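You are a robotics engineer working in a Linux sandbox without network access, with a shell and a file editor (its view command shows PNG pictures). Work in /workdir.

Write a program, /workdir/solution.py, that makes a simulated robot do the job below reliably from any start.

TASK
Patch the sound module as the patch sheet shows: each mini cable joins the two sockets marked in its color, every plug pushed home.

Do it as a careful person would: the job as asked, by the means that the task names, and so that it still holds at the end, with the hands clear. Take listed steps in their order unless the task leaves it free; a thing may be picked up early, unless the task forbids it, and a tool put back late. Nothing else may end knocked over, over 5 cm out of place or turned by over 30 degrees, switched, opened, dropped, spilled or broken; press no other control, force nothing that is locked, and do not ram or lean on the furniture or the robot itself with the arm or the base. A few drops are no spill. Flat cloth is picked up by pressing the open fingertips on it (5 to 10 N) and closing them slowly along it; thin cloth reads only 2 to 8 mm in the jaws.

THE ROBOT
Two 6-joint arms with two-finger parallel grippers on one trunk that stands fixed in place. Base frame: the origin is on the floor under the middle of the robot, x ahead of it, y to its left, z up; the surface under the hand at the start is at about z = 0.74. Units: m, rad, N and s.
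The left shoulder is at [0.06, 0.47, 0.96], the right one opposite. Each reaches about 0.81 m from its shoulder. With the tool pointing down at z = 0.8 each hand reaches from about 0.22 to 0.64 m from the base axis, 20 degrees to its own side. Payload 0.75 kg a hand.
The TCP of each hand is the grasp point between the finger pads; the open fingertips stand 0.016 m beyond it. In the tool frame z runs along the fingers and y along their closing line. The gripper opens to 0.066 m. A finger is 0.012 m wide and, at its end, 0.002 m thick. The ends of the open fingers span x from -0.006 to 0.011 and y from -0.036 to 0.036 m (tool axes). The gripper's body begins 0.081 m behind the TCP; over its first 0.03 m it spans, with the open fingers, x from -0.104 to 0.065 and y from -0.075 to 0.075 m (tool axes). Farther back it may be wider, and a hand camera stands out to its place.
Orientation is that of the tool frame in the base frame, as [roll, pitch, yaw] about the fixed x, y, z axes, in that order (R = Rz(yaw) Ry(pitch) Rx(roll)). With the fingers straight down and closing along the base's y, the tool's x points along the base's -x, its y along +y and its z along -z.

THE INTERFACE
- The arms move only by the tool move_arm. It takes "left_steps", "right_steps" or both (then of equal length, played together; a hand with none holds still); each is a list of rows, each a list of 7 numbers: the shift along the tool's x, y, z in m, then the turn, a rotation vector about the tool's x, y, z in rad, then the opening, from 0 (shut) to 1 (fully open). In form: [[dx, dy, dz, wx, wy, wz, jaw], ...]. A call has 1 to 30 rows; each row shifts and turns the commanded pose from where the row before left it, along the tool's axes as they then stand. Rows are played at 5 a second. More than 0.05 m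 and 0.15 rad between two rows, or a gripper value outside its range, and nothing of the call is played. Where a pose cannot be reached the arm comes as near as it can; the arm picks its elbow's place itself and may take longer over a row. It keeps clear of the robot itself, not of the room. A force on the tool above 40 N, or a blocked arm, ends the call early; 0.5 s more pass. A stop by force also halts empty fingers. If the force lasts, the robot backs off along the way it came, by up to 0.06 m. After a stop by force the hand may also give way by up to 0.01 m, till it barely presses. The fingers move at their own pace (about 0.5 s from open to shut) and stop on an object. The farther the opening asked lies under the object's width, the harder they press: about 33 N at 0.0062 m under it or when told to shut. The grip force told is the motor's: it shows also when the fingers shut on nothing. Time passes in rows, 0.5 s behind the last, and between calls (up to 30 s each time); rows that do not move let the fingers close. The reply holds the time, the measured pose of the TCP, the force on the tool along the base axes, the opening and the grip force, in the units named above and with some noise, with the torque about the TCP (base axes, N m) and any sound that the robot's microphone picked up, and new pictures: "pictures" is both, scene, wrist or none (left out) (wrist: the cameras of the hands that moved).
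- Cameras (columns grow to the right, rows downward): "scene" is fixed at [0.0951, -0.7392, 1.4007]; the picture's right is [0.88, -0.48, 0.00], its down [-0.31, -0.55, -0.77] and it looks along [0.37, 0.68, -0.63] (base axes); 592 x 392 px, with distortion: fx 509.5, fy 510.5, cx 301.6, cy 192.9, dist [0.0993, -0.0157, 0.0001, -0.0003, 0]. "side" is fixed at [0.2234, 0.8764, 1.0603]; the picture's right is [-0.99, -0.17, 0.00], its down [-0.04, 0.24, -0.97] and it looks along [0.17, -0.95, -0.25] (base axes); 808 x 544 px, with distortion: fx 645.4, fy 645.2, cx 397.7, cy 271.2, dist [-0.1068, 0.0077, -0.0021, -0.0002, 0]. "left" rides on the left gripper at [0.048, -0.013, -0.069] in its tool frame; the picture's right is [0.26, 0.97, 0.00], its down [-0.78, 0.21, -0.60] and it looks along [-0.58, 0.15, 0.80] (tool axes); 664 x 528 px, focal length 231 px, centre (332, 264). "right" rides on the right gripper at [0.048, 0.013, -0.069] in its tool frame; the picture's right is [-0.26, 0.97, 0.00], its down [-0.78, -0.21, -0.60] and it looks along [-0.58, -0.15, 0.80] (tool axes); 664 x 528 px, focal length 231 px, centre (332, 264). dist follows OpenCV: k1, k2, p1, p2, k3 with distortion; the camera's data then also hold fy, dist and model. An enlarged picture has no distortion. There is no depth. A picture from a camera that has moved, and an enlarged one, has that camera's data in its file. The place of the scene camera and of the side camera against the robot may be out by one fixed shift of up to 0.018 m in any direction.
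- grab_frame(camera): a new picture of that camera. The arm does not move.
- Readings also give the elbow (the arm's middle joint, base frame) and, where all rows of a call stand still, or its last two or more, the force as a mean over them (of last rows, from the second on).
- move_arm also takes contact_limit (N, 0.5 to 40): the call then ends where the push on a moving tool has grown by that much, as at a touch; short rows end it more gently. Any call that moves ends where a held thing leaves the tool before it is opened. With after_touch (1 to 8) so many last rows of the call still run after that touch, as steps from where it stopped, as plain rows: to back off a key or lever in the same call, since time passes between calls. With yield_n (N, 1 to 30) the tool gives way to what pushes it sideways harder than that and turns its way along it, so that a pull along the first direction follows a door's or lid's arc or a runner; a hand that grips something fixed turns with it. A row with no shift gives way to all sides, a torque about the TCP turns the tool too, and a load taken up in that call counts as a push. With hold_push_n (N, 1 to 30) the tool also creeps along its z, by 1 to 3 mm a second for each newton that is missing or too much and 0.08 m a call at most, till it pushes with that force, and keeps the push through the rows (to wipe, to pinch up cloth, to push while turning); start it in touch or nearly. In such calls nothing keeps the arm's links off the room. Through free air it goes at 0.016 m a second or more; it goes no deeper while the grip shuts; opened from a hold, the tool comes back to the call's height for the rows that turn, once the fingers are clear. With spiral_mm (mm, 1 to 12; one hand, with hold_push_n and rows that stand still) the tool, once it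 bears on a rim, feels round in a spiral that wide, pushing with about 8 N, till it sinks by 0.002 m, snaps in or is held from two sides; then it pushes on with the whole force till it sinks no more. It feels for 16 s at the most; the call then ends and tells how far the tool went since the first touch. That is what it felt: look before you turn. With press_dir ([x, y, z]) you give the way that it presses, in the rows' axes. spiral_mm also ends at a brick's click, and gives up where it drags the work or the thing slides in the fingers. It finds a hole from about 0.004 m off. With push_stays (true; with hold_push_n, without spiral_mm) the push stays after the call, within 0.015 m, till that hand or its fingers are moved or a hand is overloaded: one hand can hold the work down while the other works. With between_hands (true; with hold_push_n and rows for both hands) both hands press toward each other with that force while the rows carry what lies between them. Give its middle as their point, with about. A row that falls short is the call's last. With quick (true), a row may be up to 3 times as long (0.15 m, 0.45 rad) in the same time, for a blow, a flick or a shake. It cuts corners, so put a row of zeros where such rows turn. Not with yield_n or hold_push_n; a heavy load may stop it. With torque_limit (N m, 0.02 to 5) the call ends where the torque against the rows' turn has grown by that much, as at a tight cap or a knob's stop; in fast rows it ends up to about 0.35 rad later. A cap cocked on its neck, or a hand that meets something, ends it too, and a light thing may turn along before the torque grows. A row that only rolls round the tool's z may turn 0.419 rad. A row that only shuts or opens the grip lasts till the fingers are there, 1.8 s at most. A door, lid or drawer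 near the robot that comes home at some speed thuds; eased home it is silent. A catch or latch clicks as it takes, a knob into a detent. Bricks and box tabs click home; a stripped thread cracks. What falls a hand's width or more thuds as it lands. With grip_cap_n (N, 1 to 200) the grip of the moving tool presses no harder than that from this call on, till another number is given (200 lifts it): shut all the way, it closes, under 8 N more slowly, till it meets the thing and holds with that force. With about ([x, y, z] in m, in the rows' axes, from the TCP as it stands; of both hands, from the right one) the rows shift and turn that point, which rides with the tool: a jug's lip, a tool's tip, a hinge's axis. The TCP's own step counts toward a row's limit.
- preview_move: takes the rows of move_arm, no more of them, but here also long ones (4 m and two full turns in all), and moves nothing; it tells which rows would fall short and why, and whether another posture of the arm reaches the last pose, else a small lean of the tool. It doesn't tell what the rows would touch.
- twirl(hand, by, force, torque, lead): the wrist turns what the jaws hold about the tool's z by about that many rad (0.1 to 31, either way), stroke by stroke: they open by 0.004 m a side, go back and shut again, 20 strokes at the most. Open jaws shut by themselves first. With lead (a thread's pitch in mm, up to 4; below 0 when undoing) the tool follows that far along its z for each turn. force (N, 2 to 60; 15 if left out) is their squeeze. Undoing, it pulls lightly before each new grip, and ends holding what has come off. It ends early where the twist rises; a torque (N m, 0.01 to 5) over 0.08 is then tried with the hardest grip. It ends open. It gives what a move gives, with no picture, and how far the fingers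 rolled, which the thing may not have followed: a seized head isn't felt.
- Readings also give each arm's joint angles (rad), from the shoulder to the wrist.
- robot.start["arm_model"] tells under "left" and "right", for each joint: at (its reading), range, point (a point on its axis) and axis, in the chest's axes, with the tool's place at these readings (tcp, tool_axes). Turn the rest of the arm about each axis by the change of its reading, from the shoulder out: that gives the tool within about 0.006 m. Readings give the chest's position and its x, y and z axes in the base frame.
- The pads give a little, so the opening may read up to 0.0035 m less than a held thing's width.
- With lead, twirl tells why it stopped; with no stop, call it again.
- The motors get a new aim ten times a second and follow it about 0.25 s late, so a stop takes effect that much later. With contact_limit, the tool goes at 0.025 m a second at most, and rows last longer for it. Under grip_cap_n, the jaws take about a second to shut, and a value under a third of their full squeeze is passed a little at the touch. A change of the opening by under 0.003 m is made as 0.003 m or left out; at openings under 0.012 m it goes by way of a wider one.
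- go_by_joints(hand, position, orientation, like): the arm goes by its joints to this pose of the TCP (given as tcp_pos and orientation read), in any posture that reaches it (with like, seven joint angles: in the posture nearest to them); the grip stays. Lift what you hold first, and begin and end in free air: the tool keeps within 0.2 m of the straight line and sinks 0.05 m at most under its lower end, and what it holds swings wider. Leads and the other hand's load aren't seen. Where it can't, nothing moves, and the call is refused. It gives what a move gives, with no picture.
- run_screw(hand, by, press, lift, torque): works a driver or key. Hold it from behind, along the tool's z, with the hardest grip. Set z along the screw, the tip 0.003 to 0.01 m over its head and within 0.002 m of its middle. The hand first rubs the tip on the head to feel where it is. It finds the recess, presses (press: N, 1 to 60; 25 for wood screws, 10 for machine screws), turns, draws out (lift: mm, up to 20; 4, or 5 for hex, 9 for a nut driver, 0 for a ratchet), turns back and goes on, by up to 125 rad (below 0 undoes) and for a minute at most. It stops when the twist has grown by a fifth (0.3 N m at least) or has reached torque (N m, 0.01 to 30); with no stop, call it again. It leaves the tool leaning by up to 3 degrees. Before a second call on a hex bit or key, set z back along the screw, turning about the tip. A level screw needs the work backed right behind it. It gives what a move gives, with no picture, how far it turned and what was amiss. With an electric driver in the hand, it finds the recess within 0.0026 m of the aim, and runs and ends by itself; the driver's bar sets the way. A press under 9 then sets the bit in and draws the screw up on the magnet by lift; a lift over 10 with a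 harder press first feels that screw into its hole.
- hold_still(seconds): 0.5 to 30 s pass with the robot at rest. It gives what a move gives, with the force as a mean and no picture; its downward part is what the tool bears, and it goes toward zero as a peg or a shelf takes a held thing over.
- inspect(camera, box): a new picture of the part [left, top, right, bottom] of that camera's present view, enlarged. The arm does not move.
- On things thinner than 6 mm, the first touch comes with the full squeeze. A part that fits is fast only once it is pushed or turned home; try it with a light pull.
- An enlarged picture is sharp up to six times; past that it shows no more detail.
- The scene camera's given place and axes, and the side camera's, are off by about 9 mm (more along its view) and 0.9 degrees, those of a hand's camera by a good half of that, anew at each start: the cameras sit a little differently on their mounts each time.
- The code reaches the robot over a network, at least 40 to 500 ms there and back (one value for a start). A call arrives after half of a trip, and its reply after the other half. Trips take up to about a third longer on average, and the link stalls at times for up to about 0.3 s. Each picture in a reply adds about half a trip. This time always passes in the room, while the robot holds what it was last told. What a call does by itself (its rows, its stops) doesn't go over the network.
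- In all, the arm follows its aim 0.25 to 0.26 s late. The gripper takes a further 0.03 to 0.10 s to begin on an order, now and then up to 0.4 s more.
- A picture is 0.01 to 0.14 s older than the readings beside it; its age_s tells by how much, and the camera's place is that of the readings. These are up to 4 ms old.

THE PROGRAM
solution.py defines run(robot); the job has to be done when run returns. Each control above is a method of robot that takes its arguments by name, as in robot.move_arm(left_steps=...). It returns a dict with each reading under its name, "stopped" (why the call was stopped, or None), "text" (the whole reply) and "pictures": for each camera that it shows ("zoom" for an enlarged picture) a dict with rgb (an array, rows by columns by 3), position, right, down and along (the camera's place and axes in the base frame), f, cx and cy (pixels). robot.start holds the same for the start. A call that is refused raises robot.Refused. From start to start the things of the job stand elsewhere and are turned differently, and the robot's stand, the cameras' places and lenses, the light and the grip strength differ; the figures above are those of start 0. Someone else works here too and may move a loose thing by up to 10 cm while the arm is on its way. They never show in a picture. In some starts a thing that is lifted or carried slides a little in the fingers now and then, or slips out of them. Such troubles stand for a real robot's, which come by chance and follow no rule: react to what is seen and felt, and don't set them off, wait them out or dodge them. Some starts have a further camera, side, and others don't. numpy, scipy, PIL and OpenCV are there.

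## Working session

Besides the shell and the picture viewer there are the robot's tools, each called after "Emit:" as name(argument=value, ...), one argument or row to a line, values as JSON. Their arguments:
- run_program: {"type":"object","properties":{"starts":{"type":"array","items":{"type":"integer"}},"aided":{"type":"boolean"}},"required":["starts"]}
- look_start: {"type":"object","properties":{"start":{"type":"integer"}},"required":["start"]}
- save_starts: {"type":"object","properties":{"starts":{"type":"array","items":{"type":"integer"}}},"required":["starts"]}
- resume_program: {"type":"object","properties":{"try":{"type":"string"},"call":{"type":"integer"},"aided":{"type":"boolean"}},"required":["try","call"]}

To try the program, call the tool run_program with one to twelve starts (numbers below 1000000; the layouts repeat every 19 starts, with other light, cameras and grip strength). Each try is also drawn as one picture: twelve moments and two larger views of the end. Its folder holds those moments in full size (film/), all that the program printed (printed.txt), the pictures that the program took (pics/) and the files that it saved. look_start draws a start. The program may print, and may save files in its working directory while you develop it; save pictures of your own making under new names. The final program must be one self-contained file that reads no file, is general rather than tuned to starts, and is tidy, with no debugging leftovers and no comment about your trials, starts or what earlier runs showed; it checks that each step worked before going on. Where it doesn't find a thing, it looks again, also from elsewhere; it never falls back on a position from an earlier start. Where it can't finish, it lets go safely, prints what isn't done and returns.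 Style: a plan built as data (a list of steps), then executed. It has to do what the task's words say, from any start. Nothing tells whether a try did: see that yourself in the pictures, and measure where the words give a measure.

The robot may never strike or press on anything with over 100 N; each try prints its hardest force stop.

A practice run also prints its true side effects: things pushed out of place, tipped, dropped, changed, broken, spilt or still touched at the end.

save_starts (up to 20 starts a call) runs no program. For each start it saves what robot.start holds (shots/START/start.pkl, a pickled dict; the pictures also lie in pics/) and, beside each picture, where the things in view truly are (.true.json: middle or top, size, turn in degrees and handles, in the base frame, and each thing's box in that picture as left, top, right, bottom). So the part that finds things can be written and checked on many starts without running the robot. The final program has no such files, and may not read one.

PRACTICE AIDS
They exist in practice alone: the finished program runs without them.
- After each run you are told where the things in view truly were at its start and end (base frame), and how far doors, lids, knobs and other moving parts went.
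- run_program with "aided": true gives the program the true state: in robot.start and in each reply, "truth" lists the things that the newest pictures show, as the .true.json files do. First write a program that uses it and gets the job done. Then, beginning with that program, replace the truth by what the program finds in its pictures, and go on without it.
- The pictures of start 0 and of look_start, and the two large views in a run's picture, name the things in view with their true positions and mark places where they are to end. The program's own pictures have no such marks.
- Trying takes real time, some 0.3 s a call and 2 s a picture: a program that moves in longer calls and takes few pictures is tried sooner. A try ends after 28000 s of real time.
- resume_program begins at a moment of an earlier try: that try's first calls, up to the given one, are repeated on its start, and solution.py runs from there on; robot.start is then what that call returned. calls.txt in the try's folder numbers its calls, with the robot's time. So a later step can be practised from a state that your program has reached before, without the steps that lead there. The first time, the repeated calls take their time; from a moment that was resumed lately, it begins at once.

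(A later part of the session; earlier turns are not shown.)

Emit:
run_program(
  starts=[3003,3022,3010,3014,4014,4016],
)

```text
start 3003: the program ran to its end; ended at 405 s after 311 calls; force stops 0; side effects: none; picture: runs/038_start3003/film.png
truly, at the start (base frame, m): yellow mini cable middle [0.414, 0.289, 0.742]; yellow mini plug middle [0.315, 0.285, 0.745], turned -77.0 degrees; yellow mini plug middle [0.324, 0.248, 0.745], turned -77.0 degrees; green mini cable middle [0.445, 0.129, 0.744]; green mini plug middle [0.347, 0.141, 0.746], turned -87.0 degrees; green mini plug middle [0.35, 0.103, 0.745], turned -86.0 degrees; red mini cable middle [0.502, -0.425, 0.742]; red mini plug middle [0.422, -0.367, 0.745], turned -115.0 degrees; red mini plug middle [0.406, -0.401, 0.745], turned -115.0 degrees; purple mini cable middle [0.368, 0.151, 0.742]; purple mini plug middle [0.272, 0.175, 0.745], turned -92.0 degrees; purple mini plug middle [0.27, 0.137, 0.745], turned -92.0 degrees; blue mini cable middle [0.414, -0.298, 0.742]; blue mini plug middle [0.317, -0.317, 0.745], turned -68.0 degrees; blue mini plug middle [0.331, -0.352, 0.745], turned -68.0 degrees; orange mini cable middle [0.38, -0.383, 0.746]
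truly, at the end (base frame, m): yellow mini cable middle [0.363, -0.093, 0.817]; yellow mini plug middle [0.371, 0.02, 0.796], turned -109.0 degrees; yellow mini plug middle [0.39, -0.12, 0.796], turned -163.0 degrees; green mini cable middle [0.445, 0.129, 0.744]; green mini plug middle [0.347, 0.141, 0.746], turned -87.0 degrees; green mini plug middle [0.35, 0.103, 0.745], turned -86.0 degrees; red mini cable middle [0.501, -0.425, 0.742]; red mini plug middle [0.419, -0.37, 0.746], turned -113.0 degrees; red mini plug middle [0.406, -0.401, 0.746], turned -115.0 degrees; purple mini cable middle [0.368, 0.15, 0.742]; purple mini plug middle [0.272, 0.175, 0.745], turned -97.0 degrees; purple mini plug middle [0.27, 0.137, 0.745], turned -92.0 degrees; blue mini cable middle [0.423, -0.169, 0.881]; blue mini plug middle [0.352, -0.173, 0.797], turned -37.0 degrees; blue mini plug middle [0.448, -0.207, 0.796], turned -88.0 degrees; orange mini cable middle [0.38, -0.384, 0.746]

start 3022: the program ran to its end; ended at 274 s after 181 calls; force stops 0; side effects: none; picture: runs/038_start3022/film.png
truly, at the start (base frame, m): yellow mini cable middle [0.414, 0.289, 0.742]; yellow mini plug middle [0.315, 0.285, 0.745], turned -77.0 degrees; yellow mini plug middle [0.324, 0.248, 0.745], turned -77.0 degrees; green mini cable middle [0.445, 0.129, 0.744]; green mini plug middle [0.347, 0.141, 0.746], turned -87.0 degrees; green mini plug middle [0.35, 0.103, 0.745], turned -86.0 degrees; red mini cable middle [0.502, -0.425, 0.742]; red mini plug middle [0.422, -0.367, 0.745], turned -115.0 degrees; red mini plug middle [0.406, -0.401, 0.745], turned -115.0 degrees; purple mini cable middle [0.368, 0.151, 0.742]; purple mini plug middle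 [0.272, 0.175, 0.745], turned -92.0 degrees; purple mini plug middle [0.27, 0.137, 0.745], turned -92.0 degrees; blue mini cable middle [0.414, -0.298, 0.742]; blue mini plug middle [0.317, -0.317, 0.745], turned -68.0 degrees; blue mini plug middle [0.331, -0.352, 0.745], turned -68.0 degrees; orange mini cable middle [0.38, -0.383, 0.746]
truly, at the end (base frame, m): yellow mini cable middle [0.382, -0.08, 0.837]; yellow mini plug middle [0.371, 0.02, 0.796], turned -103.0 degrees; yellow mini plug middle [0.39, -0.12, 0.796], turned -168.0 degrees; green mini cable middle [0.445, 0.129, 0.744]; green mini plug middle [0.347, 0.141, 0.746], turned -87.0 degrees; green mini plug middle [0.35, 0.103, 0.745], turned -86.0 degrees; red mini cable middle [0.501, -0.425, 0.742]; red mini plug middle [0.42, -0.369, 0.746], turned -113.0 degrees; red mini plug middle [0.406, -0.401, 0.746], turned -115.0 degrees; purple mini cable middle [0.368, 0.151, 0.742]; purple mini plug middle [0.272, 0.175, 0.745], turned -92.0 degrees; purple mini plug middle [0.27, 0.137, 0.745], turned -92.0 degrees; blue mini cable middle [0.421, -0.171, 0.883]; blue mini plug middle [0.352, -0.173, 0.796], turned -25.0 degrees; blue mini plug middle [0.448, -0.207, 0.796], turned -92.0 degrees; orange mini cable middle [0.38, -0.384, 0.746]

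start 3010: the program ran to its end; ended at 261 s after 182 calls; force stops 1, the hardest at 47 N; side effects: none; picture: runs/038_start3010/film.png
truly, at the start (base frame, m): yellow mini cable middle [0.422, 0.287, 0.742]; yellow mini plug middle [0.325, 0.303, 0.745], turned -88.0 degrees; yellow mini plug middle [0.326, 0.266, 0.745], turned -88.0 degrees; green mini cable middle [0.522, 0.159, 0.742]; green mini plug middle [0.426, 0.134, 0.745], turned -65.0 degrees; green mini plug middle [0.442, 0.1, 0.745], turned -65.0 degrees; red mini cable middle [0.465, -0.386, 0.744]; red mini plug middle [0.367, -0.377, 0.746], turned -86.0 degrees; red mini plug middle [0.369, -0.413, 0.745], turned -83.0 degrees; purple mini cable middle [0.42, 0.204, 0.742]; purple mini plug middle [0.322, 0.222, 0.745], turned -89.0 degrees; purple mini plug middle [0.323, 0.184, 0.745], turned -89.0 degrees; blue mini cable middle [0.403, -0.339, 0.742]; blue mini plug middle [0.312, -0.298, 0.745], turned -103.0 degrees; blue mini plug middle [0.304, -0.335, 0.745], turned -103.0 degrees; orange mini cable middle [0.371, -0.434, 0.742]
truly, at the end (base frame, m): yellow mini cable middle [0.429, -0.071, 0.873]; yellow mini plug middle [0.395, 0.009, 0.796], turned -120.0 degrees; yellow mini plug middle [0.398, -0.132, 0.796], turned 177.0 degrees; green mini cable middle [0.522, 0.159, 0.742]; green mini plug middle [0.426, 0.134, 0.745], turned -65.0 degrees; green mini plug middle [0.442, 0.1, 0.745], turned -65.0 degrees; red mini cable middle [0.464, -0.386, 0.743]; red mini plug middle [0.367, -0.377, 0.746], turned -87.0 degrees; red mini plug middle [0.369, -0.413, 0.745], turned -84.0 degrees; purple mini cable middle [0.42, 0.204, 0.742]; purple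 mini plug middle [0.322, 0.222, 0.745], turned -89.0 degrees; purple mini plug middle [0.323, 0.184, 0.745], turned -89.0 degrees; blue mini cable middle [0.423, -0.166, 0.87]; blue mini plug middle [0.354, -0.18, 0.796], turned -46.0 degrees; blue mini plug middle [0.445, -0.225, 0.796], turned -17.0 degrees; orange mini cable middle [0.371, -0.434, 0.742]

start 3014: the program ran to its end; ended at 417 s after 262 calls; force stops 1, the hardest at 51 N; side effects: none; picture: runs/038_start3014/film.png
truly, at the start (base frame, m): yellow mini cable middle [0.452, 0.273, 0.742]; yellow mini plug middle [0.356, 0.298, 0.745], turned -93.0 degrees; yellow mini plug middle [0.354, 0.26, 0.745], turned -93.0 degrees; green mini cable middle [0.566, 0.117, 0.742]; green mini plug middle [0.471, 0.143, 0.745], turned -94.0 degrees; green mini plug middle [0.468, 0.105, 0.745], turned -94.0 degrees; red mini cable middle [0.653, -0.38, 0.742]; red mini plug middle [0.555, -0.373, 0.745], turned -83.0 degrees; red mini plug middle [0.559, -0.411, 0.745], turned -83.0 degrees; purple mini cable middle [0.555, 0.244, 0.742]; purple mini plug middle [0.458, 0.22, 0.745], turned -65.0 degrees; purple mini plug middle [0.474, 0.185, 0.745], turned -65.0 degrees; blue mini cable middle [0.45, -0.31, 0.742]; blue mini plug middle [0.351, -0.295, 0.745], turned -87.0 degrees; blue mini plug middle [0.353, -0.333, 0.745], turned -87.0 degrees; orange mini cable middle [0.463, -0.421, 0.742]
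truly, at the end (base frame, m): yellow mini cable middle [0.552, -0.044, 0.836]; yellow mini plug middle [0.496, -0.122, 0.796], turned 80.0 degrees; yellow mini plug middle [0.513, 0.018, 0.796], turned -119.0 degrees; green mini cable middle [0.566, 0.117, 0.742]; green mini plug middle [0.471, 0.143, 0.745], turned -94.0 degrees; green mini plug middle [0.468, 0.105, 0.745], turned -94.0 degrees; red mini cable middle [0.653, -0.38, 0.742]; red mini plug middle [0.555, -0.373, 0.745], turned -83.0 degrees; red mini plug middle [0.559, -0.411, 0.745], turned -83.0 degrees; purple mini cable middle [0.555, 0.244, 0.742]; purple mini plug middle [0.459, 0.22, 0.746], turned -65.0 degrees; purple mini plug middle [0.474, 0.185, 0.745], turned -65.0 degrees; blue mini cable middle [0.507, -0.161, 0.877]; blue mini plug middle [0.446, -0.164, 0.796], turned -33.0 degrees; blue mini plug middle [0.53, -0.221, 0.796], turned -51.0 degrees; orange mini cable middle [0.463, -0.421, 0.742]

start 4014: the program ran to its end; ended at 222 s after 123 calls; force stops 0; side effects: none; picture: runs/038_start4014/film.png
truly, at the start (base frame, m): yellow mini cable middle [0.522, 0.473, 0.742]; yellow mini plug middle [0.425, 0.493, 0.745], turned -90.0 degrees; yellow mini plug middle [0.425, 0.455, 0.745], turned -90.0 degrees; green mini cable middle [0.564, 0.343, 0.742]; green mini plug middle [0.466, 0.331, 0.745], turned -72.0 degrees; green mini plug middle [0.478, 0.295, 0.745], turned -72.0 degrees; red mini cable middle [0.454, -0.214, 0.742]; red mini plug middle [0.364, -0.174, 0.745], turned -106.0 degrees; red mini plug middle [0.356, -0.209, 0.745], turned -102.0 degrees; purple mini cable middle [0.434, 0.246, 0.779]; purple mini plug middle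 [0.364, 0.289, 0.745], turned -104.0 degrees; purple mini plug middle [0.355, 0.252, 0.745], turned -104.0 degrees; blue mini cable middle [0.595, -0.149, 0.742]; blue mini plug middle [0.508, -0.1, 0.745], turned -108.0 degrees; blue mini plug middle [0.496, -0.136, 0.745], turned -108.0 degrees; orange mini cable middle [0.512, -0.297, 0.742]
truly, at the end (base frame, m): yellow mini cable middle [0.522, 0.473, 0.742]; yellow mini plug middle [0.425, 0.493, 0.745], turned -90.0 degrees; yellow mini plug middle [0.425, 0.455, 0.745], turned -90.0 degrees; green mini cable middle [0.546, 0.136, 0.873]; green mini plug middle [0.504, 0.164, 0.796], turned -88.0 degrees; green mini plug middle [0.504, 0.117, 0.796], turned -128.0 degrees; red mini cable middle [0.454, -0.214, 0.742]; red mini plug middle [0.364, -0.174, 0.745], turned -106.0 degrees; red mini plug middle [0.356, -0.209, 0.745], turned -102.0 degrees; purple mini cable middle [0.434, 0.245, 0.779]; purple mini plug middle [0.363, 0.289, 0.746], turned -105.0 degrees; purple mini plug middle [0.355, 0.252, 0.746], turned -104.0 degrees; blue mini cable middle [0.595, -0.149, 0.742]; blue mini plug middle [0.508, -0.1, 0.745], turned -108.0 degrees; blue mini plug middle [0.496, -0.136, 0.745], turned -108.0 degrees; orange mini cable middle [0.512, -0.297, 0.742]

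start 4016: the program ran to its end; ended at 174 s after 130 calls; force stops 0; side effects: none; picture: runs/038_start4016/film.png
truly, at the start (base frame, m): yellow mini cable middle [0.631, 0.494, 0.742]; yellow mini plug middle [0.533, 0.506, 0.745], turned -86.0 degrees; yellow mini plug middle [0.535, 0.468, 0.745], turned -86.0 degrees; green mini cable middle [0.459, 0.313, 0.742]; green mini plug middle [0.361, 0.32, 0.745], turned -83.0 degrees; green mini plug middle [0.366, 0.282, 0.745], turned -83.0 degrees; red mini cable middle [0.478, -0.206, 0.742]; red mini plug middle [0.399, -0.175, 0.745], turned -124.0 degrees; red mini plug middle [0.377, -0.207, 0.745], turned -124.0 degrees; purple mini cable middle [0.501, 0.398, 0.742]; purple mini plug middle [0.403, 0.409, 0.745], turned -85.0 degrees; purple mini plug middle [0.406, 0.371, 0.745], turned -85.0 degrees; blue mini cable middle [0.424, -0.074, 0.742]; blue mini plug middle [0.359, -0.003, 0.745], turned -87.0 degrees; blue mini plug middle [0.361, -0.041, 0.745], turned -87.0 degrees; orange mini cable middle [0.561, -0.244, 0.742]
truly, at the end (base frame, m): yellow mini cable middle [0.631, 0.494, 0.742]; yellow mini plug middle [0.533, 0.506, 0.745], turned -86.0 degrees; yellow mini plug middle [0.535, 0.468, 0.745], turned -86.0 degrees; green mini cable middle [0.552, 0.143, 0.873]; green mini plug middle [0.512, 0.169, 0.796], turned -92.0 degrees; green mini plug middle [0.51, 0.122, 0.796], turned -139.0 degrees; red mini cable middle [0.478, -0.206, 0.742]; red mini plug middle [0.399, -0.175, 0.745], turned -124.0 degrees; red mini plug middle [0.377, -0.207, 0.745], turned -124.0 degrees; purple mini cable middle [0.503, 0.4, 0.742]; purple mini plug middle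 [0.403, 0.409, 0.746], turned -84.0 degrees; purple mini plug middle [0.411, 0.363, 0.746], turned -78.0 degrees; blue mini cable middle [0.424, -0.074, 0.742]; blue mini plug middle [0.359, -0.003, 0.745], turned -87.0 degrees; blue mini plug middle [0.361, -0.041, 0.745], turned -87.0 degrees; orange mini cable middle [0.561, -0.244, 0.742]
```

```bash
cd /workdir; for s in 3003 3022 3010 3014 4014 4016; do echo "== $s"; grep -E "^(green|yellow|red|purple|blue|orange|survey|check|parking):|^Not done|STOPPED|TEST|lift_out|Error|^\[.*(recover|hover)" runs/038_start$s/out.txt | cut -c1-150 | sed -E 's/ cpu=[0-9]+ w=[0-9:]+//; s/ +/ /g'; done
```

```text
== 3003
[52 t=89] hover ('left', (1, 0), 48)
[77 t=118] hover ('right', (1, 3), 48)
[132 t=201] hover ('right', (2, 5), 48)
blue: (2, 2) is not in list
ValueError: (2, 2) is not in list
[170 t=244] recover blue
[174 t=247] hover ('left', (0, 4), 48)
blue: the blue plug did not find its socket
[262 t=340] recover blue
[267 t=346] hover ('left', (0, 4), 48)
Not done: the green cable is not patched.
Not done: the red cable is not patched.
Not done: the purple cable is not patched.
Not done: the orange cable is not patched.
== 3022
[51 t=92] hover ('left', (1, 0), 48)
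[76 t=122] hover ('right', (1, 3), 48)
[131 t=205] hover ('right', (2, 5), 48)
blue: (2, 2) is not in list
ValueError: (2, 2) is not in list
[157 t=238] recover blue
[161 t=242] hover ('left', (0, 4), 48)
Not done: the green cable is not patched.
Not done: the red cable is not patched.
Not done: the purple cable is not patched.
Not done: the orange cable is not patched.
== 3010
 STOPPED 20 stopped in row 6 (left hand): the force on the tool passed its limit at 47 N (the readings are from after the stop); the commanded pose 
[44 t=80] hover ('left', (1, 0), 48)
[69 t=109] hover ('right', (1, 3), 48)
[124 t=187] hover ('right', (2, 5), 48)
blue: (2, 2) is not in list
ValueError: (2, 2) is not in list
[148 t=219] recover blue
[152 t=223] hover ('left', (0, 4), 48)
Not done: the green cable is not patched.
Not done: the red cable is not patched.
Not done: the purple cable is not patched.
Not done: the orange cable is not patched.
== 3014
yellow: no yellow plug was found within reach
[34 t=66] recover yellow
yellow: no yellow plug was found within reach
[63 t=114] recover yellow
 STOPPED 82 stopped in row 5 (left hand): the force on the tool passed its limit at 51 N (the readings are from after the stop); the commanded pose 
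[106 t=191] hover ('left', (1, 0), 48)
[131 t=224] hover ('right', (1, 3), 48)
[190 t=315] hover ('left', (0, 4), 48)
blue: the left arm lacks the travel for a hard push
[215 t=348] recover blue
[219 t=351] hover ('right', (2, 5), 48)
[246 t=392] hover ('right', (0, 4), 48)
Not done: the green cable is not patched.
Not done: the red cable is not patched.
Not done: the purple cable is not patched.
Not done: the orange cable is not patched.
== 4014
[44 t=96] hover ('right', (1, 2), 52)
green: the right arm lacks the travel for a hard push
[73 t=142] recover green
[77 t=147] hover ('left', (1, 1), 48)
[107 t=195] hover ('left', (1, 2), 48)
Not done: the yellow cable is not patched.
Not done: the red cable is not patched.
Not done: the purple cable is not patched.
Not done: the blue cable is not patched.
Not done: the orange cable is not patched.
== 4016
[55 t=92] hover ('right', (1, 2), 55)
green: the right arm lacks the travel for a hard push
[84 t=122] recover green
[88 t=125] hover ('left', (1, 1), 48)
[112 t=154] hover ('left', (1, 2), 48)
Not done: the yellow cable is not patched.
Not done: the red cable is not patched.
Not done: the purple cable is not patched.
Not done: the blue cable is not patched.
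Not done: the orange cable is not patched.
```

```bash
cd /workdir; W=170 exp/lg.sh 038_start3014 | sed -n 1,45p; echo; W=170 exp/lg.sh 038_start3010 | sed -n 1,16p; echo; cat src/h_survey.py
```

```text
 order ('green', 'yellow', 'blue', 'red', 'purple', 'orange')
[8 t=11] pick yellow
yellow: no yellow plug was found within reach
[34 t=66] recover yellow
 module [[-0.003, 0.008], [0.013, -0.009]]
[37 t=69] pick yellow
yellow: no yellow plug was found within reach
[63 t=114] recover yellow
 module [[-0.004, 0.008], [0.013, -0.01]]
[66 t=116] pick yellow
 pick [0.53, inf, 4.39, inf] left [0.319 0.268 0.746] 85.0 0.024499999999999997
 flanks 0.0 0.0 0 0
 over [ -8.2 -1.6 -42.9] [0.326 0.2631 0.7466] [-1. 0.02 0.04] [ 4.2 -3.3 -2.2]
 over [-3.4 1.4 -1.2] [0.329 0.2648 0.7463] [-1. 0.01 0.04] [-3.2 2. 2.2]
 touch 12.2 short 2.4 0.7575 [-11.3 6. 13.5]
 shut 0.0099 [ 0. -0.6 -3.5]
 resting [ 0. 0. -0.001] 270 1.2 [ 0.5 0.2 0.1 -1.4 0. 0.1] 0.103
[80 t=141] swivel left
 STOPPED 82 stopped in row 5 (left hand): the force on the tool passed its limit at 51 N (the readings are from after the stop); the commanded pose is now the measured 
 swivel 0.0168 44.0 [ 1.1 -1.9 2.2]
 grip 0.97 gain 0.35 back 23.0 depth 4.2 [59.9 -1.4]
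 swivel 0.0174 47.8 [ 0.3 4. 13.6]
 grip 0.98 gain 0.05 back 23.2 depth 4.5 [57.7 -1.3]
[87 t=154] lift left
[90 t=168] take_hanging right
 approach 20 -28 0.051 [ 0.43 0.19 1.48 0.94 1.23 -0.83] [ 0.41 -0.02 0.973] [ 0. -0. -1.]
 approach 30 -21 0.043 [ 0.44 0.34 1.28 0.9 1.35 -0.85] [ 0.423 -0.056 0.994] [-0.1 -0.01 -0.99]
 home [-58.2 0.4 51.6] 0.6 [-0.1 -0. -0.99] [-5.2 -2.9 -2.2]
 home [-17.2 0.9 10.7] 1.3 [-0.1 0.01 -1. ] [ 0.7 -0.6 2.5]
 home [-1.5 -0.9 -0.6] 1.5 [-0.1 -0.04 -0.99] [-4.5 -3.3 0. ]
 shut 0.0095 [4.2 2.4 1.3]
 grip 1.1 gain 0.27 back 29.9 depth 6.8 [47.9 0.8]
[103 t=185] spread
 grip 0.92 gain 0.11 back 22.5 depth 2.9 [60.2 -0.2]
 grip 1.12 gain 0.04 back 30.7 depth 8.9 [46.6 0. ]
[106 t=191] hover ('left', (1, 0), 48)
 hover 2.7 [-0.97 0.94 1.26 1.47 0.66 -1.92]
 panel [16.6 36. -5.9] 270 0.92
[108 t=195] enter ('left', (1, 0), 48)
 grip 0.77 gain 0.05 back 24.9 depth 7.3 [66.7 2.9]
 pin [ 2.2 -3.1 26.8] [-0.5 0. ] 97 0.87 [-3.9 5.3 2.4] 2
 grip 0.86 gain 0.01 back 22.6 depth 2.9 [59.9 -1.2]
 pin [-0.2 -0.3 7.6] [-1.5 0.2] 114 0.91 [ 0.4 -0.6 1.4] 3
 crossing 0
 try -0.3 [0. 0. 0.] 1.5 0.0

 order ('green', 'yellow', 'blue', 'red', 'purple', 'orange')
[8 t=11] pick yellow
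 pick [0.38, inf, 0.36, inf] left [0.291 0.3 0.737] 85.0 0.024499999999999997
 flanks 0.0 0.0 0 0
 over [ -6.2 4.4 -38.6] [0.2973 0.3047 0.7438] [-1. -0.07 0.03] [0.4 0.6 1.5]
 over [-2.4 1.1 1.9] [0.2993 0.3066 0.7455] [-1. -0.07 0.03] [-3.5 1.7 1.8]
 touch 9.1 short 3.2 0.7576 [-11. 4.9 17.6]
 shut 0.01 [ 0.9 -0.6 -3.6]
 resting [ 0. 0. -0.001] 225 0.9 [ 0.4 0.4 -0.4 -0.6 0.5 0.1] 0.145
[18 t=37] swivel left
 STOPPED 20 stopped in row 6 (left hand): the force on the tool passed its limit at 47 N (the readings are from after the stop); the commanded pose is now the measured 
 swivel 0.0146 43.2 [-0.6 -0.5 4.1]
 grip 0.97 gain 0.33 back 24.0 depth 4.1 [61.4 -2.3]
 swivel 0.0149 46.8 [-5.2 2.5 11.7]
 grip 0.97 gain 0.07 back 24.1 depth 4.1 [58.6 -1.4]
[25 t=47] lift left



# ------------------------------------------------------------- finding things

def levelled(camera, board, slope=0.0):
    """A board's pose in the base frame, with the tilt error of the camera's pose taken out."""
    seen = camera @ board
    up = seen[:3, :3] @ (np.sin(slope), 0, np.cos(slope))
    return shift(camera[:3, 3]) @ frame(aligning(up, Z)) @ shift(-camera[:3, 3]) @ seen


def warm_cast(picture, panel):
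    """How much warmer than its own cream the panel looks. Glare makes it look cooler, so that is not counted."""
    face = sample(picture.chroma() + picture.tint, picture.pixel(carry(panel, PANEL.dots + (0.012, 0.015, 0))))
    return 0.85 * np.clip(np.median(face, 0) - CREAM, (0, -0.2), (0.2, 0))


# How a plug is searched for: how far it may be turned in its expected plane and tilted out of it, how much nearer
# it may be than that plane, and the least merit that convinces.
Search = collections.namedtuple("Search", "swing tilt scales merit")
LYING_ANYWHERE, LYING_NEAR = Search(np.pi, 0.12, (1, 1.2), 0.8), Search(36 * DEG, 0.04, (0.85, 1, 1.18), 0.74)
HANGING_ANYWHERE = Search(72 * DEG, 0.5, (0.5, 0.64, 0.8, 1, 1.25, 1.55), 0.76)
HANGING_NEAR = Search(36 * DEG, 0.4, (0.85, 1, 1.18), 0.84)


def plugs_in(picture, colour, plane, spread, search):
    """Plugs of a colour in a picture, as frames in the base frame, the most convincing first."""
    likeness, plane = picture.likeness(colour), inverse(picture.pose) @ plane
    fits = [fit_plug(picture, likeness, plug, view_ranges(plug, 0.2 * length(plug[:3, 3]), search.tilt))
            for plug in spot_plugs(picture, likeness, plane, spread, search.swing, search.scales)]
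    plugs_in.last = fits  # DEV
    least = max([search.merit] + [merit - 0.2 for _, merit in fits])
    return [picture.pose @ plug for plug, merit in sorted(fits, key=lambda fit: -fit[1]) if merit > least]


class Survey:
    """Finds the module, the sheet and the loose cables with the hands' cameras."""

    def __init__(self, rig):
        self.rig, self.world, self.arms = rig, rig.world, rig.arms
        self.lying = {}

    def view(self, arm, target, distance, pitch=0.0):
        """Joints that point the hand at a target from a distance, near the wished pitch."""
        turns, tilts, rolls, ways = combinations(np.arange(-90, 91, 15) * DEG, np.arange(-15, 46, 7.5) * DEG,
                                                 np.arange(-90, 91, 30) * DEG, distance * np.array([1, 1.2, 1.45]))
        poses = frame(attitude(turns, pitch + tilts, rolls), target) @ shift(np.outer(-ways, Z) - 0.02 * X)
        wished = attitude(0, pitch)
        costs = 3 * length(poses[:, :3, 2] - wished[:, 2]) + length(poses[:, :3, 0] - wished[:, 0]) + 2 * ways / distance
        return self.rig.cheapest(arm, poses, costs, "a view", room=0.06)

    def find_module(self):
        """Find the panel from above, and see where each camera sits on its hand."""
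        guess, panels, unseen = shift((0.43, 0, PANEL_Z)), [], list(self.arms)
        for pitch, x in ((8, 0.32), (-5, 0.3), (25, 0.34), (15, 0.26)):
            self.rig.route({arm: arm.solve(frame(attitude(0, pitch * DEG), (x, 0.13 * arm.side, 1.1)))[0]
                            for arm in self.arms})
            for arm in self.arms:
                picture = self.rig.look(arm)
                mount = find_mount([picture, arm.lens], arm.mount, arm.opening) if arm in unseen else None
                if mount is not None:
                    arm.mount = mount
                    unseen.remove(arm)
                camera = arm.pose @ arm.mount
                panel = PANEL.find(picture, inverse(camera) @ guess, 0.17)
                if panel is not None:
                    panels.append(levelled(camera, panel))
                    arm.tint = warm_cast(picture, panel)
            if len(panels) >= 2 and not unseen:
                break
        if unseen or not panels or np.ptp(panels, axis=0)[:3, 3].max() > 0.06:
            raise Trouble("the module was not seen clearly")
        self.world.place_panel(panels)

    def find_panel(self, picture, spread):
        """The panel's pose in the camera, or None; the plugs that are home help to tell the columns apart."""
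        marks = [(PANEL.dot(seated) + 0.014 * Z, self.world.entered[seated]) for seated in self.world.seated]
        guesses = frame(about(X, np.array([0, 4, -4]) * DEG)) @ inverse(picture.pose) @ self.world.panel
        sightings = (PANEL.find(picture, guess, spread, marks) for guess in guesses)
        return next((seen for seen in sightings if seen is not None), None)

    def overviews(self, spread):
        """From each hand's home, a picture of the module and the panel's pose in it, or None."""
        self.rig.route({arm: arm.home for arm in self.arms})
        pictures = [self.rig.look(arm, self.world.panel[:3, 3], 0.31 + spread) for arm in self.arms]
        return [(picture, self.find_panel(picture, spread)) for picture in pictures]

    def check_module(self):
        """Note the module's new place, if both hands see that it has been moved."""
        panels = [levelled(picture.pose, seen) for picture, seen in self.overviews(0.15) if seen is not None]
        moves = [(panel - self.world.panel)[:2, 3] for panel in panels]
        print('   module', np.round(moves, 3).tolist())  # DEV
        if len(moves) == 2 and length(moves[0] - moves[1]) < 0.035 and length(np.mean(moves, 0)) > 0.02:
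            self.world.place_panel(panels)

    def read_sheet(self):
        """Find the sheet behind the module and read which sockets each colour joins."""
        guess = frame(about(Y, -SHEET_SLOPE), self.world.panel[:3, 3] + (0.22, 0, 0.135))
        self.world.sheet = guess @ shift(0.04 * Z)
        for arm in sorted(self.arms, key=lambda arm: -arm.side * guess[1, 3]) * 2:
            other = self.rig.other(arm)
            self.rig.route({arm: self.view(arm, guess[:3, 3], 0.36, 60 * DEG), other: other.home})
            picture = self.rig.look(arm, guess[:3, 3] - 0.02 * Z, 0.46)
            sheet = SHEET.find(picture, inverse(picture.pose) @ guess, 0.13)
            if sheet is None:
                continue
            guess = levelled(picture.pose, sheet, SHEET_SLOPE)
            guess[2, 3] = TABLE_Z - SHEET_FOOT * np.sin(SHEET_SLOPE)
            self.world.sheet = guess
            discs = picture.pixel(carry(sheet, SHEET.dots[:, None] + 0.004 * about(Z, np.arange(6))[..., 0]))
            if not (picture.shows(discs) & picture.clear(discs)).all():
                continue
            shares = {colour: sample(picture.likeness(colour), discs).mean(1) for colour in COLOURS}
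            wiring = {colour: [socket for socket, part in zip(SOCKETS, share) if part > 0.6]
                      for colour, share in shares.items() if share.max() > 0.6}
            if wiring and all(len(sockets) == 2 for sockets in wiring.values()):
                self.world.wiring = wiring
                return
        raise Trouble("the patch sheet could not be read")

    def places(self):
        """Places to search: beside the module first, then all around it and on it."""
        return [carry(self.world.panel, (x, y, TABLE_Z - PANEL_Z))
                for x, y in ((-0.05, 0.3), (-0.05, -0.3), (-0.15, 0.2), (-0.15, -0.2), (-0.15, 0), (0.08, 0.27),
                             (0.08, -0.27), (-0.14, 0.42), (-0.14, -0.42), (0.03, 0.45), (0.03, -0.45), (0, 0.08), (0, -0.08))]

    def lenient(self, search):
        """A search that is more easily convinced after trouble: plugs that touch each other show badly."""
        return search._replace(merit=search.merit - 0.11 * self.rig.whim)

    def note_plugs(self, picture, colour, place, spread):
        """The loose plugs of a colour that lie around a place; remembers where they are."""
        plane, eye = shift([*place[:2], TABLE_Z + 0.008]), picture.pose[:3, 3]
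        plugs = plugs_in(picture, colour, plane, spread, self.lenient(LYING_ANYWHERE))
        # A loose plug lies low, unless it lies on the module; and it is not the one that stands in a socket.
        plugs = [plug for plug in plugs if plug[2, 3] < PANEL_Z or self.world.over_module(on_axis(plug, PLUG_MIDDLE), 0.01)]
        for socket in set(self.world.wiring[colour]) & set(self.world.entered):
            standing = self.world.socket(socket) + 0.015 * Z
            plugs = [plug for plug in plugs if length(np.cross(unit(on_axis(plug, PLUG_MIDDLE) - eye), standing - eye)) > 0.025]
        if plugs:
            self.lying[colour] = np.mean([on_axis(plug, PLUG_MIDDLE) for plug in plugs[:2]], 0)
        return plugs[:2]

    def find_cables(self):
        """Look at the table on both sides of the module and note where the plugs lie."""
        places = dict(zip(self.arms, self.places()))
        self.rig.route({arm: self.view(arm, place, 0.3, 5 * DEG) for arm, place in places.items()})
        for arm, place in places.items():
            picture = self.rig.look(arm, place, 0.46)
            for colour in self.world.wiring:
                self.note_plugs(picture, colour, place, 0.24)

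    def search(self, colour):
        """Look for a cable where it fell or last lay, then all around; yields pictures and the plugs in them."""
        known = [self.rig.dropped.pop(colour, None), self.lying.get(colour)]
        for place in [place for place in known if place is not None] + self.places():
            place = np.array([*place[:2], TABLE_Z])
            arm = min(self.arms, key=lambda arm: length(place - arm.shoulder))
            other = self.rig.other(arm)
            arm.jaw, other.jaw, arm.grip, other.grip = 1.0, 1.0, None, None
            self.rig.route({arm: self.view(arm, place, 0.22 if self.world.over_module(place, 0.03) else 0.15), other: other.home})
            picture = self.rig.look(arm, place, 0.26)
            plugs = self.note_plugs(picture, colour, place, 0.16)
            if plugs:
                yield picture, plugs
```

```bash
cd /workdir; cut -c1-170 runs/038_start3003/out.txt | sed -E 's/ cpu=[0-9]+ w=[0-9:]+//; s/ +/ /g' | awk '/^\[174 /{p=1} p' | head -150; cat exp/v.py
```

```text
[174 t=247] hover ('left', (0, 4), 48)
 hover 2.84 [-1.23 1.07 0.89 0.67 0.44 -0.83]
 panel [ 6.6 -0.2 10.4] 217 0.87
[177 t=254] enter ('left', (0, 4), 48)
 grip 1.02 gain 0.14 back 24.9 depth 6.0 [45. 1.3]
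 pin [-12.2 -2.6 32.7] [-0. -0.5] 168 0.74 [-0.4 23.5 -0.2] 4
 grip 1.05 gain 0.15 back 24.9 depth 5.7 [44.8 1.2]
 pin [-4.6 -5.6 15.4] [ 2.1 -1.2] 148 0.67 [-2.1 19. 2.1] 5
 grip 1.01 gain 0.11 back 25.2 depth 6.4 [44.1 1.1]
 pin [-5.3 -4.7 12.9] [ 0.7 -1. ] 146 0.66 [-2. 16.7 1.6] 6
 grip 1.01 gain 0.04 back 25.3 depth 6.5 [44.2 0.9]
 pin [-4.5 -3.8 10.6] [ 0.4 -1.2] 146 0.67 [-0.9 8.4 1.4] 7
 crossing 0
 try -0.3 [0. 0. 0.] 1.5 0.0
 aim [4.7 1.6] 10.6 [ 0. 17.5 -0. 44.8 9.7 -61.6] 0.96
 grip 1.03 gain 0.02 back 25.3 depth 6.6 [43.7 0.8]
 pin [-0.6 -4.1 12.7] [ 0.8 -2.2] 139 0.65 [0.4 2.8 1.1] 8
 aim [1. 1.5] 12.0 [ 0. 16.9 -0. 3. 9.2 -10.4] 0.96
 grip 1.03 gain 0.01 back 25.5 depth 7.0 [44.1 0.7]
 pin [-1.9 -3. 11.5] [ 0.8 -1.9] 141 0.65 [-1.1 7.4 1.7] 9
 aim [2.2 0.6] 11.5 [ 0. 17.5 0. 20.6 4. -27.9] 0.96
 grip 1.06 gain 0.01 back 25.1 depth 6.2 [44.5 0.5]
 pin [-2. -2.9 11.6] [ 1. -2.5] 141 0.67 [-1.1 4.5 0.2] 9
 aim [2.3 0.5] 11.6 [ 0. 18. -0. 22.6 3.5 -29.9] 0.96
 grip 1.04 gain 0.01 back 25.4 depth 6.6 [43.7 0.7]
 pin [-1.7 -3.4 12.6] [ 1.6 -3. ] 139 0.65 [-1.1 6.7 1.7] 9
 aim [2.1 0.9] 12.6 [ 0. 18.8 -0. 18.1 5.5 -26. ] 0.96
 grip 1.06 gain 0.01 back 25.2 depth 6.4 [44. 0.4]
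 pin [-0.3 -3. 13.8] [ 1.9 -3.2] 140 0.65 [-0.8 3.7 1.7] 9
 aim [0.6 0.3] 13.8 [ 0. 19.7 0. 5.4 1.7 -7.8] 0.96
 standing 1.02 [-1.5 -0.2 0.4] [-3. 2.5] rim -0.7 held [ 0.7 -2.4 0.4] [-0.3 6.7 5.2]
 try -0.3 [-0.4 0.4 0.3] 1.5 -0.6
 aim [-0.8 3.4] -3.7 [ 0. -5.2 0. -28.8 20.5 17.4] 0.96
 grip 1.02 gain 0.01 back 25.1 depth 6.1 [44.6 0.1]
 pin [ 2.7 -6.2 12.5] [ 2.2 -4. ] 145 0.66 [-0.8 7.6 -0.4] 9
 aim [-2.3 4.5] 6.0 [ 0. 8.4 0. -51.5 26.9 38.6] 0.96
 grip 1.03 gain 0.0 back 25.1 depth 5.9 [44. 0.2]
 pin [-1.6 -2.6 7.2] [ 0.8 -2.8] 139 0.64 [ 1.5 -3.5 -0.5] 9
 aim [1.7 2. ] 6.5 [ 0. 9.1 -0. 8.5 12.5 -20.2] 0.96
 grip 1.08 gain 0.02 back 24.8 depth 5.6 [46.1 -0.1]
 pin [-1.2 -0.1 5.6] [ 0.7 -2.4] 131 0.63 [ 1. -1.5 -0.7] 9
 aim [ 1.2 -0.2] 5.3 [ 0. 9. -0. 13.7 -0.8 -15.7] 0.96
 grip 1.06 gain 0.01 back 24.6 depth 5.2 [45.9 -0.2]
 pin [-1.5 0.2 5.7] [ 0.8 -2.4] 137 0.65 [ 2.6 -4. -0.4] 9
 aim [ 1.5 -0.4] 5.4 [ 0. 9.7 -0. 17.7 -2. -19.3] 0.96
 grip 1.04 gain 0.03 back 25.3 depth 6.4 [55.6 -1.7]
 pin [-0.9 -0.2 6.5] [ 1.1 -2.6] 136 0.64 [ 1.8 -3.3 0.2] 9
 aim [ 0.9 -0.2] 6.2 [ 0. 10.1 -0. 11. -1.1 -12. ] 0.96
 grip 1.04 gain 0.03 back 25.2 depth 6.3 [44.2 -0.1]
 pin [-1.1 -0.2 6.5] [ 1.1 -2.7] 141 0.65 [ 1.4 -1.7 -0.7] 9
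 aim [ 1.2 -0.2] 6.2 [ 0. 10.2 -0. 13.1 -0.8 -14.6] 0.96
 standing 0.99 [-3. 2.4 -0.6] [-3.3 2.2] rim 1.4 held [-1.6 1.1 -0.5] [-0.4 2.5 2.8]
 try -1.5 [ 0.5 -0.5 -0.3] 1.5 -0.7
 aim [1.5 0. ] -0.1 [ 0. 1.5 0. 15.9 0.6 -19. ] 0.96
 grip 1.09 gain 0.03 back 25.1 depth 6.2 [44.6 -0.2]
 pin [-2.5 -1.1 10.7] [ 1.9 -2.9] 150 0.7 [0.2 0. 0. ] 9
 aim [ 2.9 -0.3] 11.1 [ 0. 19.2 -0. 32. -0.9 -36.6] 0.96
 grip 1.09 gain 0.01 back 24.9 depth 5.9 [44.5 -0.4]
 pin [-1. -3.2 13.5] [ 2.3 -3.9] 140 0.65 [ 0.7 -3.7 0. ] 9
 aim [1.4 1.2] 13.9 [ 0. 19.5 0. 7.7 7.9 -15.6] 0.96
 grip 1.07 gain 0.01 back 24.9 depth 5.9 [44.5 -0.3]
 pin [-0. -3. 13.8] [ 2.2 -4.2] 143 0.65 [ 1.6 -0.9 0. ] 9
 aim [0.5 1. ] 13.6 [ 0. 19.2 0. -0.5 5.8 -4.5] 0.96
 grip 1.06 gain 0.0 back 24.9 depth 5.8 [44.7 -0.2]
 pin [-1.3 -1.7 12.9] [ 2. -4.1] 148 0.66 [ 1.2 -0.9 0. ] 9
 aim [ 1.7 -0.1] 13.2 [ 0. 20.9 -0. 19.2 0. -21.8] 0.96
 grip 1.04 gain 0.01 back 25.1 depth 6.4 [44.5 -0.3]
 pin [-0. -1.7 13.6] [ 2.2 -4.3] 147 0.66 [ 0.2 -0.9 0.6] 9
 aim [ 0.4 -0.3] 14.0 [ 0. 20.5 -0. 6.1 -1.5 -5.6] 0.96
 standing 0.97 [-1.8 2.2 -1.1] [-2.5 0.5] rim 1.6 held [-0.6 1.1 -0.6] [ 0.6 -4. 3.3]
 try 0.9 [ 0.6 -0.6 -0.4] 1.5 -0.6
 aim [ 2.3 -1.8] -0.2 [ 0. 4.9 -0. 37. -9.1 -33.1] 0.96
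 grip 1.02 gain 0.0 back 25.5 depth 6.9 [43.9 -0.4]
 pin [-0.7 0.6 11.2] [ 2.7 -4.5] 154 0.69 [-0.5 1.4 -0.5] 9
 aim [ 2.8 -4. ] 11.7 [ 0. 25.3 -0. 57.2 -20.8 -44.7] 0.96
 grip 1.03 gain 0.02 back 25.2 depth 6.5 [45.1 -0.5]
 pin [ 3. -6.4 19.7] [ 4.1 -6.4] 163 0.72 [-0.1 1.7 0.1] 9
 aim [-0.6 1.4] 18.0 [ 0. 25.2 0. -18.5 7.7 13.1] 0.96
 grip 0.99 gain 0.05 back 25.3 depth 6.8 [46.6 -0.9]
 pin [ 1.7 -5.8 19.3] [ 3.4 -6.1] 152 0.68 [-2.1 8.3 0.6] 9
 aim [0.7 0.9] 19.5 [ 0. 27.3 -0. 2. 5.6 -7.3] 0.96
 grip 1.02 gain 0.02 back 25.7 depth 7.3 [43.4 -0.4]
 pin [ 3.3 -4.9 19.6] [ 3.5 -6. ] 155 0.68 [-0.4 1.1 1.6] 9
 aim [-0.9 -0.1] 19.3 [ 0. 27. -0. -9.5 -1.1 11.4] 0.96
 grip 0.99 gain 0.02 back 25.4 depth 6.7 [46. -0.9]
 pin [ 2.3 -5.1 18.8] [ 3.2 -6. ] 155 0.71 [ 0.4 -3.1 0.9] 9
 aim [0. 0.3] 19.0 [ 0. 26.6 -0. -1.6 1.7 0.3] 0.96
 standing 1.05 [-1.1 0.3 -0.1] [-3.4 0.3] rim -0.1 held [ 1.1 -1.4 -0.2] [-1.3 0.1 4.1]
 grip 1.04 gain 0.11 back 25.2 depth 6.5 [44.8 -0.4]
 pin [-2.2 -2.6 32.2] [ 0.2 -0.3] 150 0.71 [-2.7 12.5 0.5] 9
 grip 1.03 gain 0.01 back 25.4 depth 6.7 [53.8 -1.9]
 pin [-0. 1.3 6.3] [0. 0.6] 131 0.61 [-0.6 5.7 1.4] 9
 crossing 0
 try -0.3 [ 0.2 -0.2 -0.1] 1.5 -0.6
 aim [ 0.7 -2.2] 6.4 [ 0. 12.1 0. 12. -13.3 -4.3] 0.98
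 grip 1.04 gain 0.1 back 23.8 depth 3.1 [46.3 -1.4]
 pin [ 1.1 -1.3 8.5] [ 0.6 -0.1] 141 0.64 [-2.5 9.9 1.3] 9
 aim [-0.4 -0.2] 8.5 [ 0. 11.9 0. -2.9 -1. 4.3] 0.98
 standing 1.02 [-0.6 0.6 0.1] [-1.3 2.7] rim -0.2 held [ 1. -0.7 -0.4] [-2. 4.9 5.8]
 try -2.7 [ 0.4 -0.3 -0.3] 1.5 -0.6
 aim [-2.2 2.6] -3.8 [ 0. -5.3 0. -27.4 16.1 20.8] 0.98
 grip 1.03 gain 0.03 back 25.3 depth 6.6 [44.1 -0.4]
 pin [ 2.2 -3. 7.9] [ 1.3 -0. ] 137 0.64 [ 1.8 -6.5 -0.6] 9
 aim [-3. 3.1] 3.6 [ 0. 5. 0. -36.2 19.1 29.1] 0.88
 grip 1.06 gain 0.04 back 26.0 depth 7.6 [54.9 -2.6]
 pin [-2.1 1.2 2.8] [0. 1.2] 128 0.63 [ 0.8 -3.6 -0.6] 9
 aim [ 1. -0.] 3.1 [ 0. 5.4 -0. 8.7 -0.6 -10.1] 0.88
 grip 1.02 gain 0.04 back 25.1 depth 6.3 [45. -0.6]
 pin [-2.1 0.2 12.7] [-0. 0.6] 141 0.64 [-1.4 4.4 -0.7] 9
 aim [ 1.4 -1.2] 13.0 [ 0. 21. 0. 15.1 -7.5 -12.6] 0.88
 grip 1.0 gain 0.02 back 25.3 depth 6.7 [47.2 -0.8]
 pin [ 0.1 -2.8 18.1] [0.5 0. ] 147 0.67 [-1.8 7.5 -0.2] 9
 aim [-0.7 0.8] 17.4 [ 0. 24.4 -0. -7.8 4.9 5.8] 0.88
 grip 1.01 gain 0.13 back 25.2 depth 6.4 [44.5 -0.5]
 pin [-1. -2.4 16.1] [ 0.4 -0. ] 145 0.67 [ 2.1 -4.2 -0.1] 9
 aim [0.4 0.8] 16.1 [ 0. 22.7 -0. 1.5 4.4 -5.1] 0.88
 grip 1.02 gain 0.03 back 25.5 depth 6.9 [44.3 -0.6]
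 pin [-1.5 0. 12.1] [0.3 0.4] 139 0.64 [ 1.6 -4.2 -0.6] 9
 aim [ 0.8 -0.9] 12.4 [ 0. 19.3 -0. 9.5 -5.5 -7.3] 0.88
 standing 0.86 [-2. -0.8 7.5] [-0.6 1.6] rim -7.4 held [-1.6 -1.2 7.4] [-0.3 2.7 1.5]
 try 2.1 [-0.7 0.7 0.6] 7.5 -0.8
 aim [ 3.3 -0.5] 6.9 [ 0. 13.7 0. 30.1 -4. -33.4] 0.88
 grip 1.01 gain 0.03 back 25.2 depth 6.6 [44.6 -0.5]
 pin [ 1.2 -2.8 10.3] [ 0.9 -0.6] 135 0.62 [-0.3 4. 0. ] 9
 aim [0.5 0.5] 9.7 [ 0. 13.7 -0. 3.1 2.9 -6. ] 0.88
 standing 0.94 [ 0.4 -0.3 1.4] [1.2 1.8] rim -1.6 held [ 2.4 -2.8 0.2] [-2.7 6.5 7.6]
blue: the blue plug did not find its socket
[262 t=340] recover blue
 grip 1.07 gain 0.07 back 26.2 depth 8.4 [51.1 -1.7]
[267 t=346] hover ('left', (0, 4), 48)
 hover 2.83 [-1.23 1.07 0.92 0.78 0.4 -0.94]
 panel [ 8.9 -1.3 13. ] 202 0.83
[270 t=352] enter ('left', (0, 4), 48)
 grip 1.01 gain 0.1 back 24.6 depth 5.7 [47.1 -1.1]
 pin [ 3.4 -2.8 35.8] [ 1.6 -2.4] 144 0.7 [-2. 7.5 2.6] 2
 grip 1.0 gain 0.01 back 25.2 depth 7.1 [50.1 -1.3]
 pin [-3.3 -1.1 8.6] [-0.9 0.7] 125 0.58 [-1.3 7.7 1.4] 3
 crossing 134
 sweep [-3.4 0.6 3.7] [-0.99 -0.1 -0. ] [-0.7 0.72 0. ]
 grip 1.07 gain 0.02 back 24.4 depth 5.6 [46.3 -0.6]
 pin [-25.9 -1.4 15.9] [ 0.6 -0.4] 163 0.73 [ 2.8 -7.8 -3.3] 4
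 grip 0.91 gain 0.03 back 25.1 depth 6.7 [54.3 -1.6]
 pin [-2.1 1. 26.4] [-1.1 1.8] 138 0.62 [ 0.4 0. -1.7] 5
 grip 1.03 gain 0.03 back 24.2 depth 4.8 [48.7 -0.4]
 pin [ 3.9 -0.1 10.8] [ 1.1 -1.3] 138 0.64 [-0.3 -1.6 1.4] 6
 crossing 0
 try -0.3 [0. 0. 0.] 1.5 0.0
 aim [-3.6 -2.1] 10.0 [ 0. 14.1 0. -29.5 -14.9 43.8] 1.04
 grip 1.05 gain 0.05 back 24.5 depth 5.5 [52.7 -2. ]
 pin [ 0.3 -1.2 9.4] [-0.2 -0.2] 136 0.62 [-1.2 4.2 0.5] 7
from dv import *
# v.py RUN cols width n1 n2 ... (a-b for ranges)
run=sys.argv[1]; cols,w=int(sys.argv[2]),int(sys.argv[3]); S=jshots(run); ns=[]
for a in sys.argv[4:]:
    if '-' in a: lo,hi=map(int,a.split('-')); ns+=[n for n in sorted(S) if lo<=n<=hi]
    else: ns.append(int(a))
ims=[]
for n in ns:
    im=bgr(S[n]); im=cv2.resize(im,(w,int(w*im.shape[0]/im.shape[1])),interpolation=cv2.INTER_AREA); text(im,f"{n} {S[n]['cam']}"); ims.append(im)
mont(ims,cols,w); print(ns)
```

```bash
cd /workdir/exp; python3 v.py 038_start3014 3 560 1-12 66-68; cp ../v/a.png ../v/b.png; python3 v.py 038_start3003 3 560 176 179 181 185 200 269 272 278 282
```

```text
[2, 3, 5, 7, 8, 10, 12, 66, 68]Traceback (most recent call last):
  File "/workdir/exp/v.py", line 9, in <module>
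    im=bgr(S[n]); im=cv2.resize(im,(w,int(w*im.shape[0]/im.shape[1])),interpolation=cv2.INTER_AREA); text(im,f"{n} {S[n]['cam']}"); ims.append(im)
           ~^^^
KeyError: 176
```

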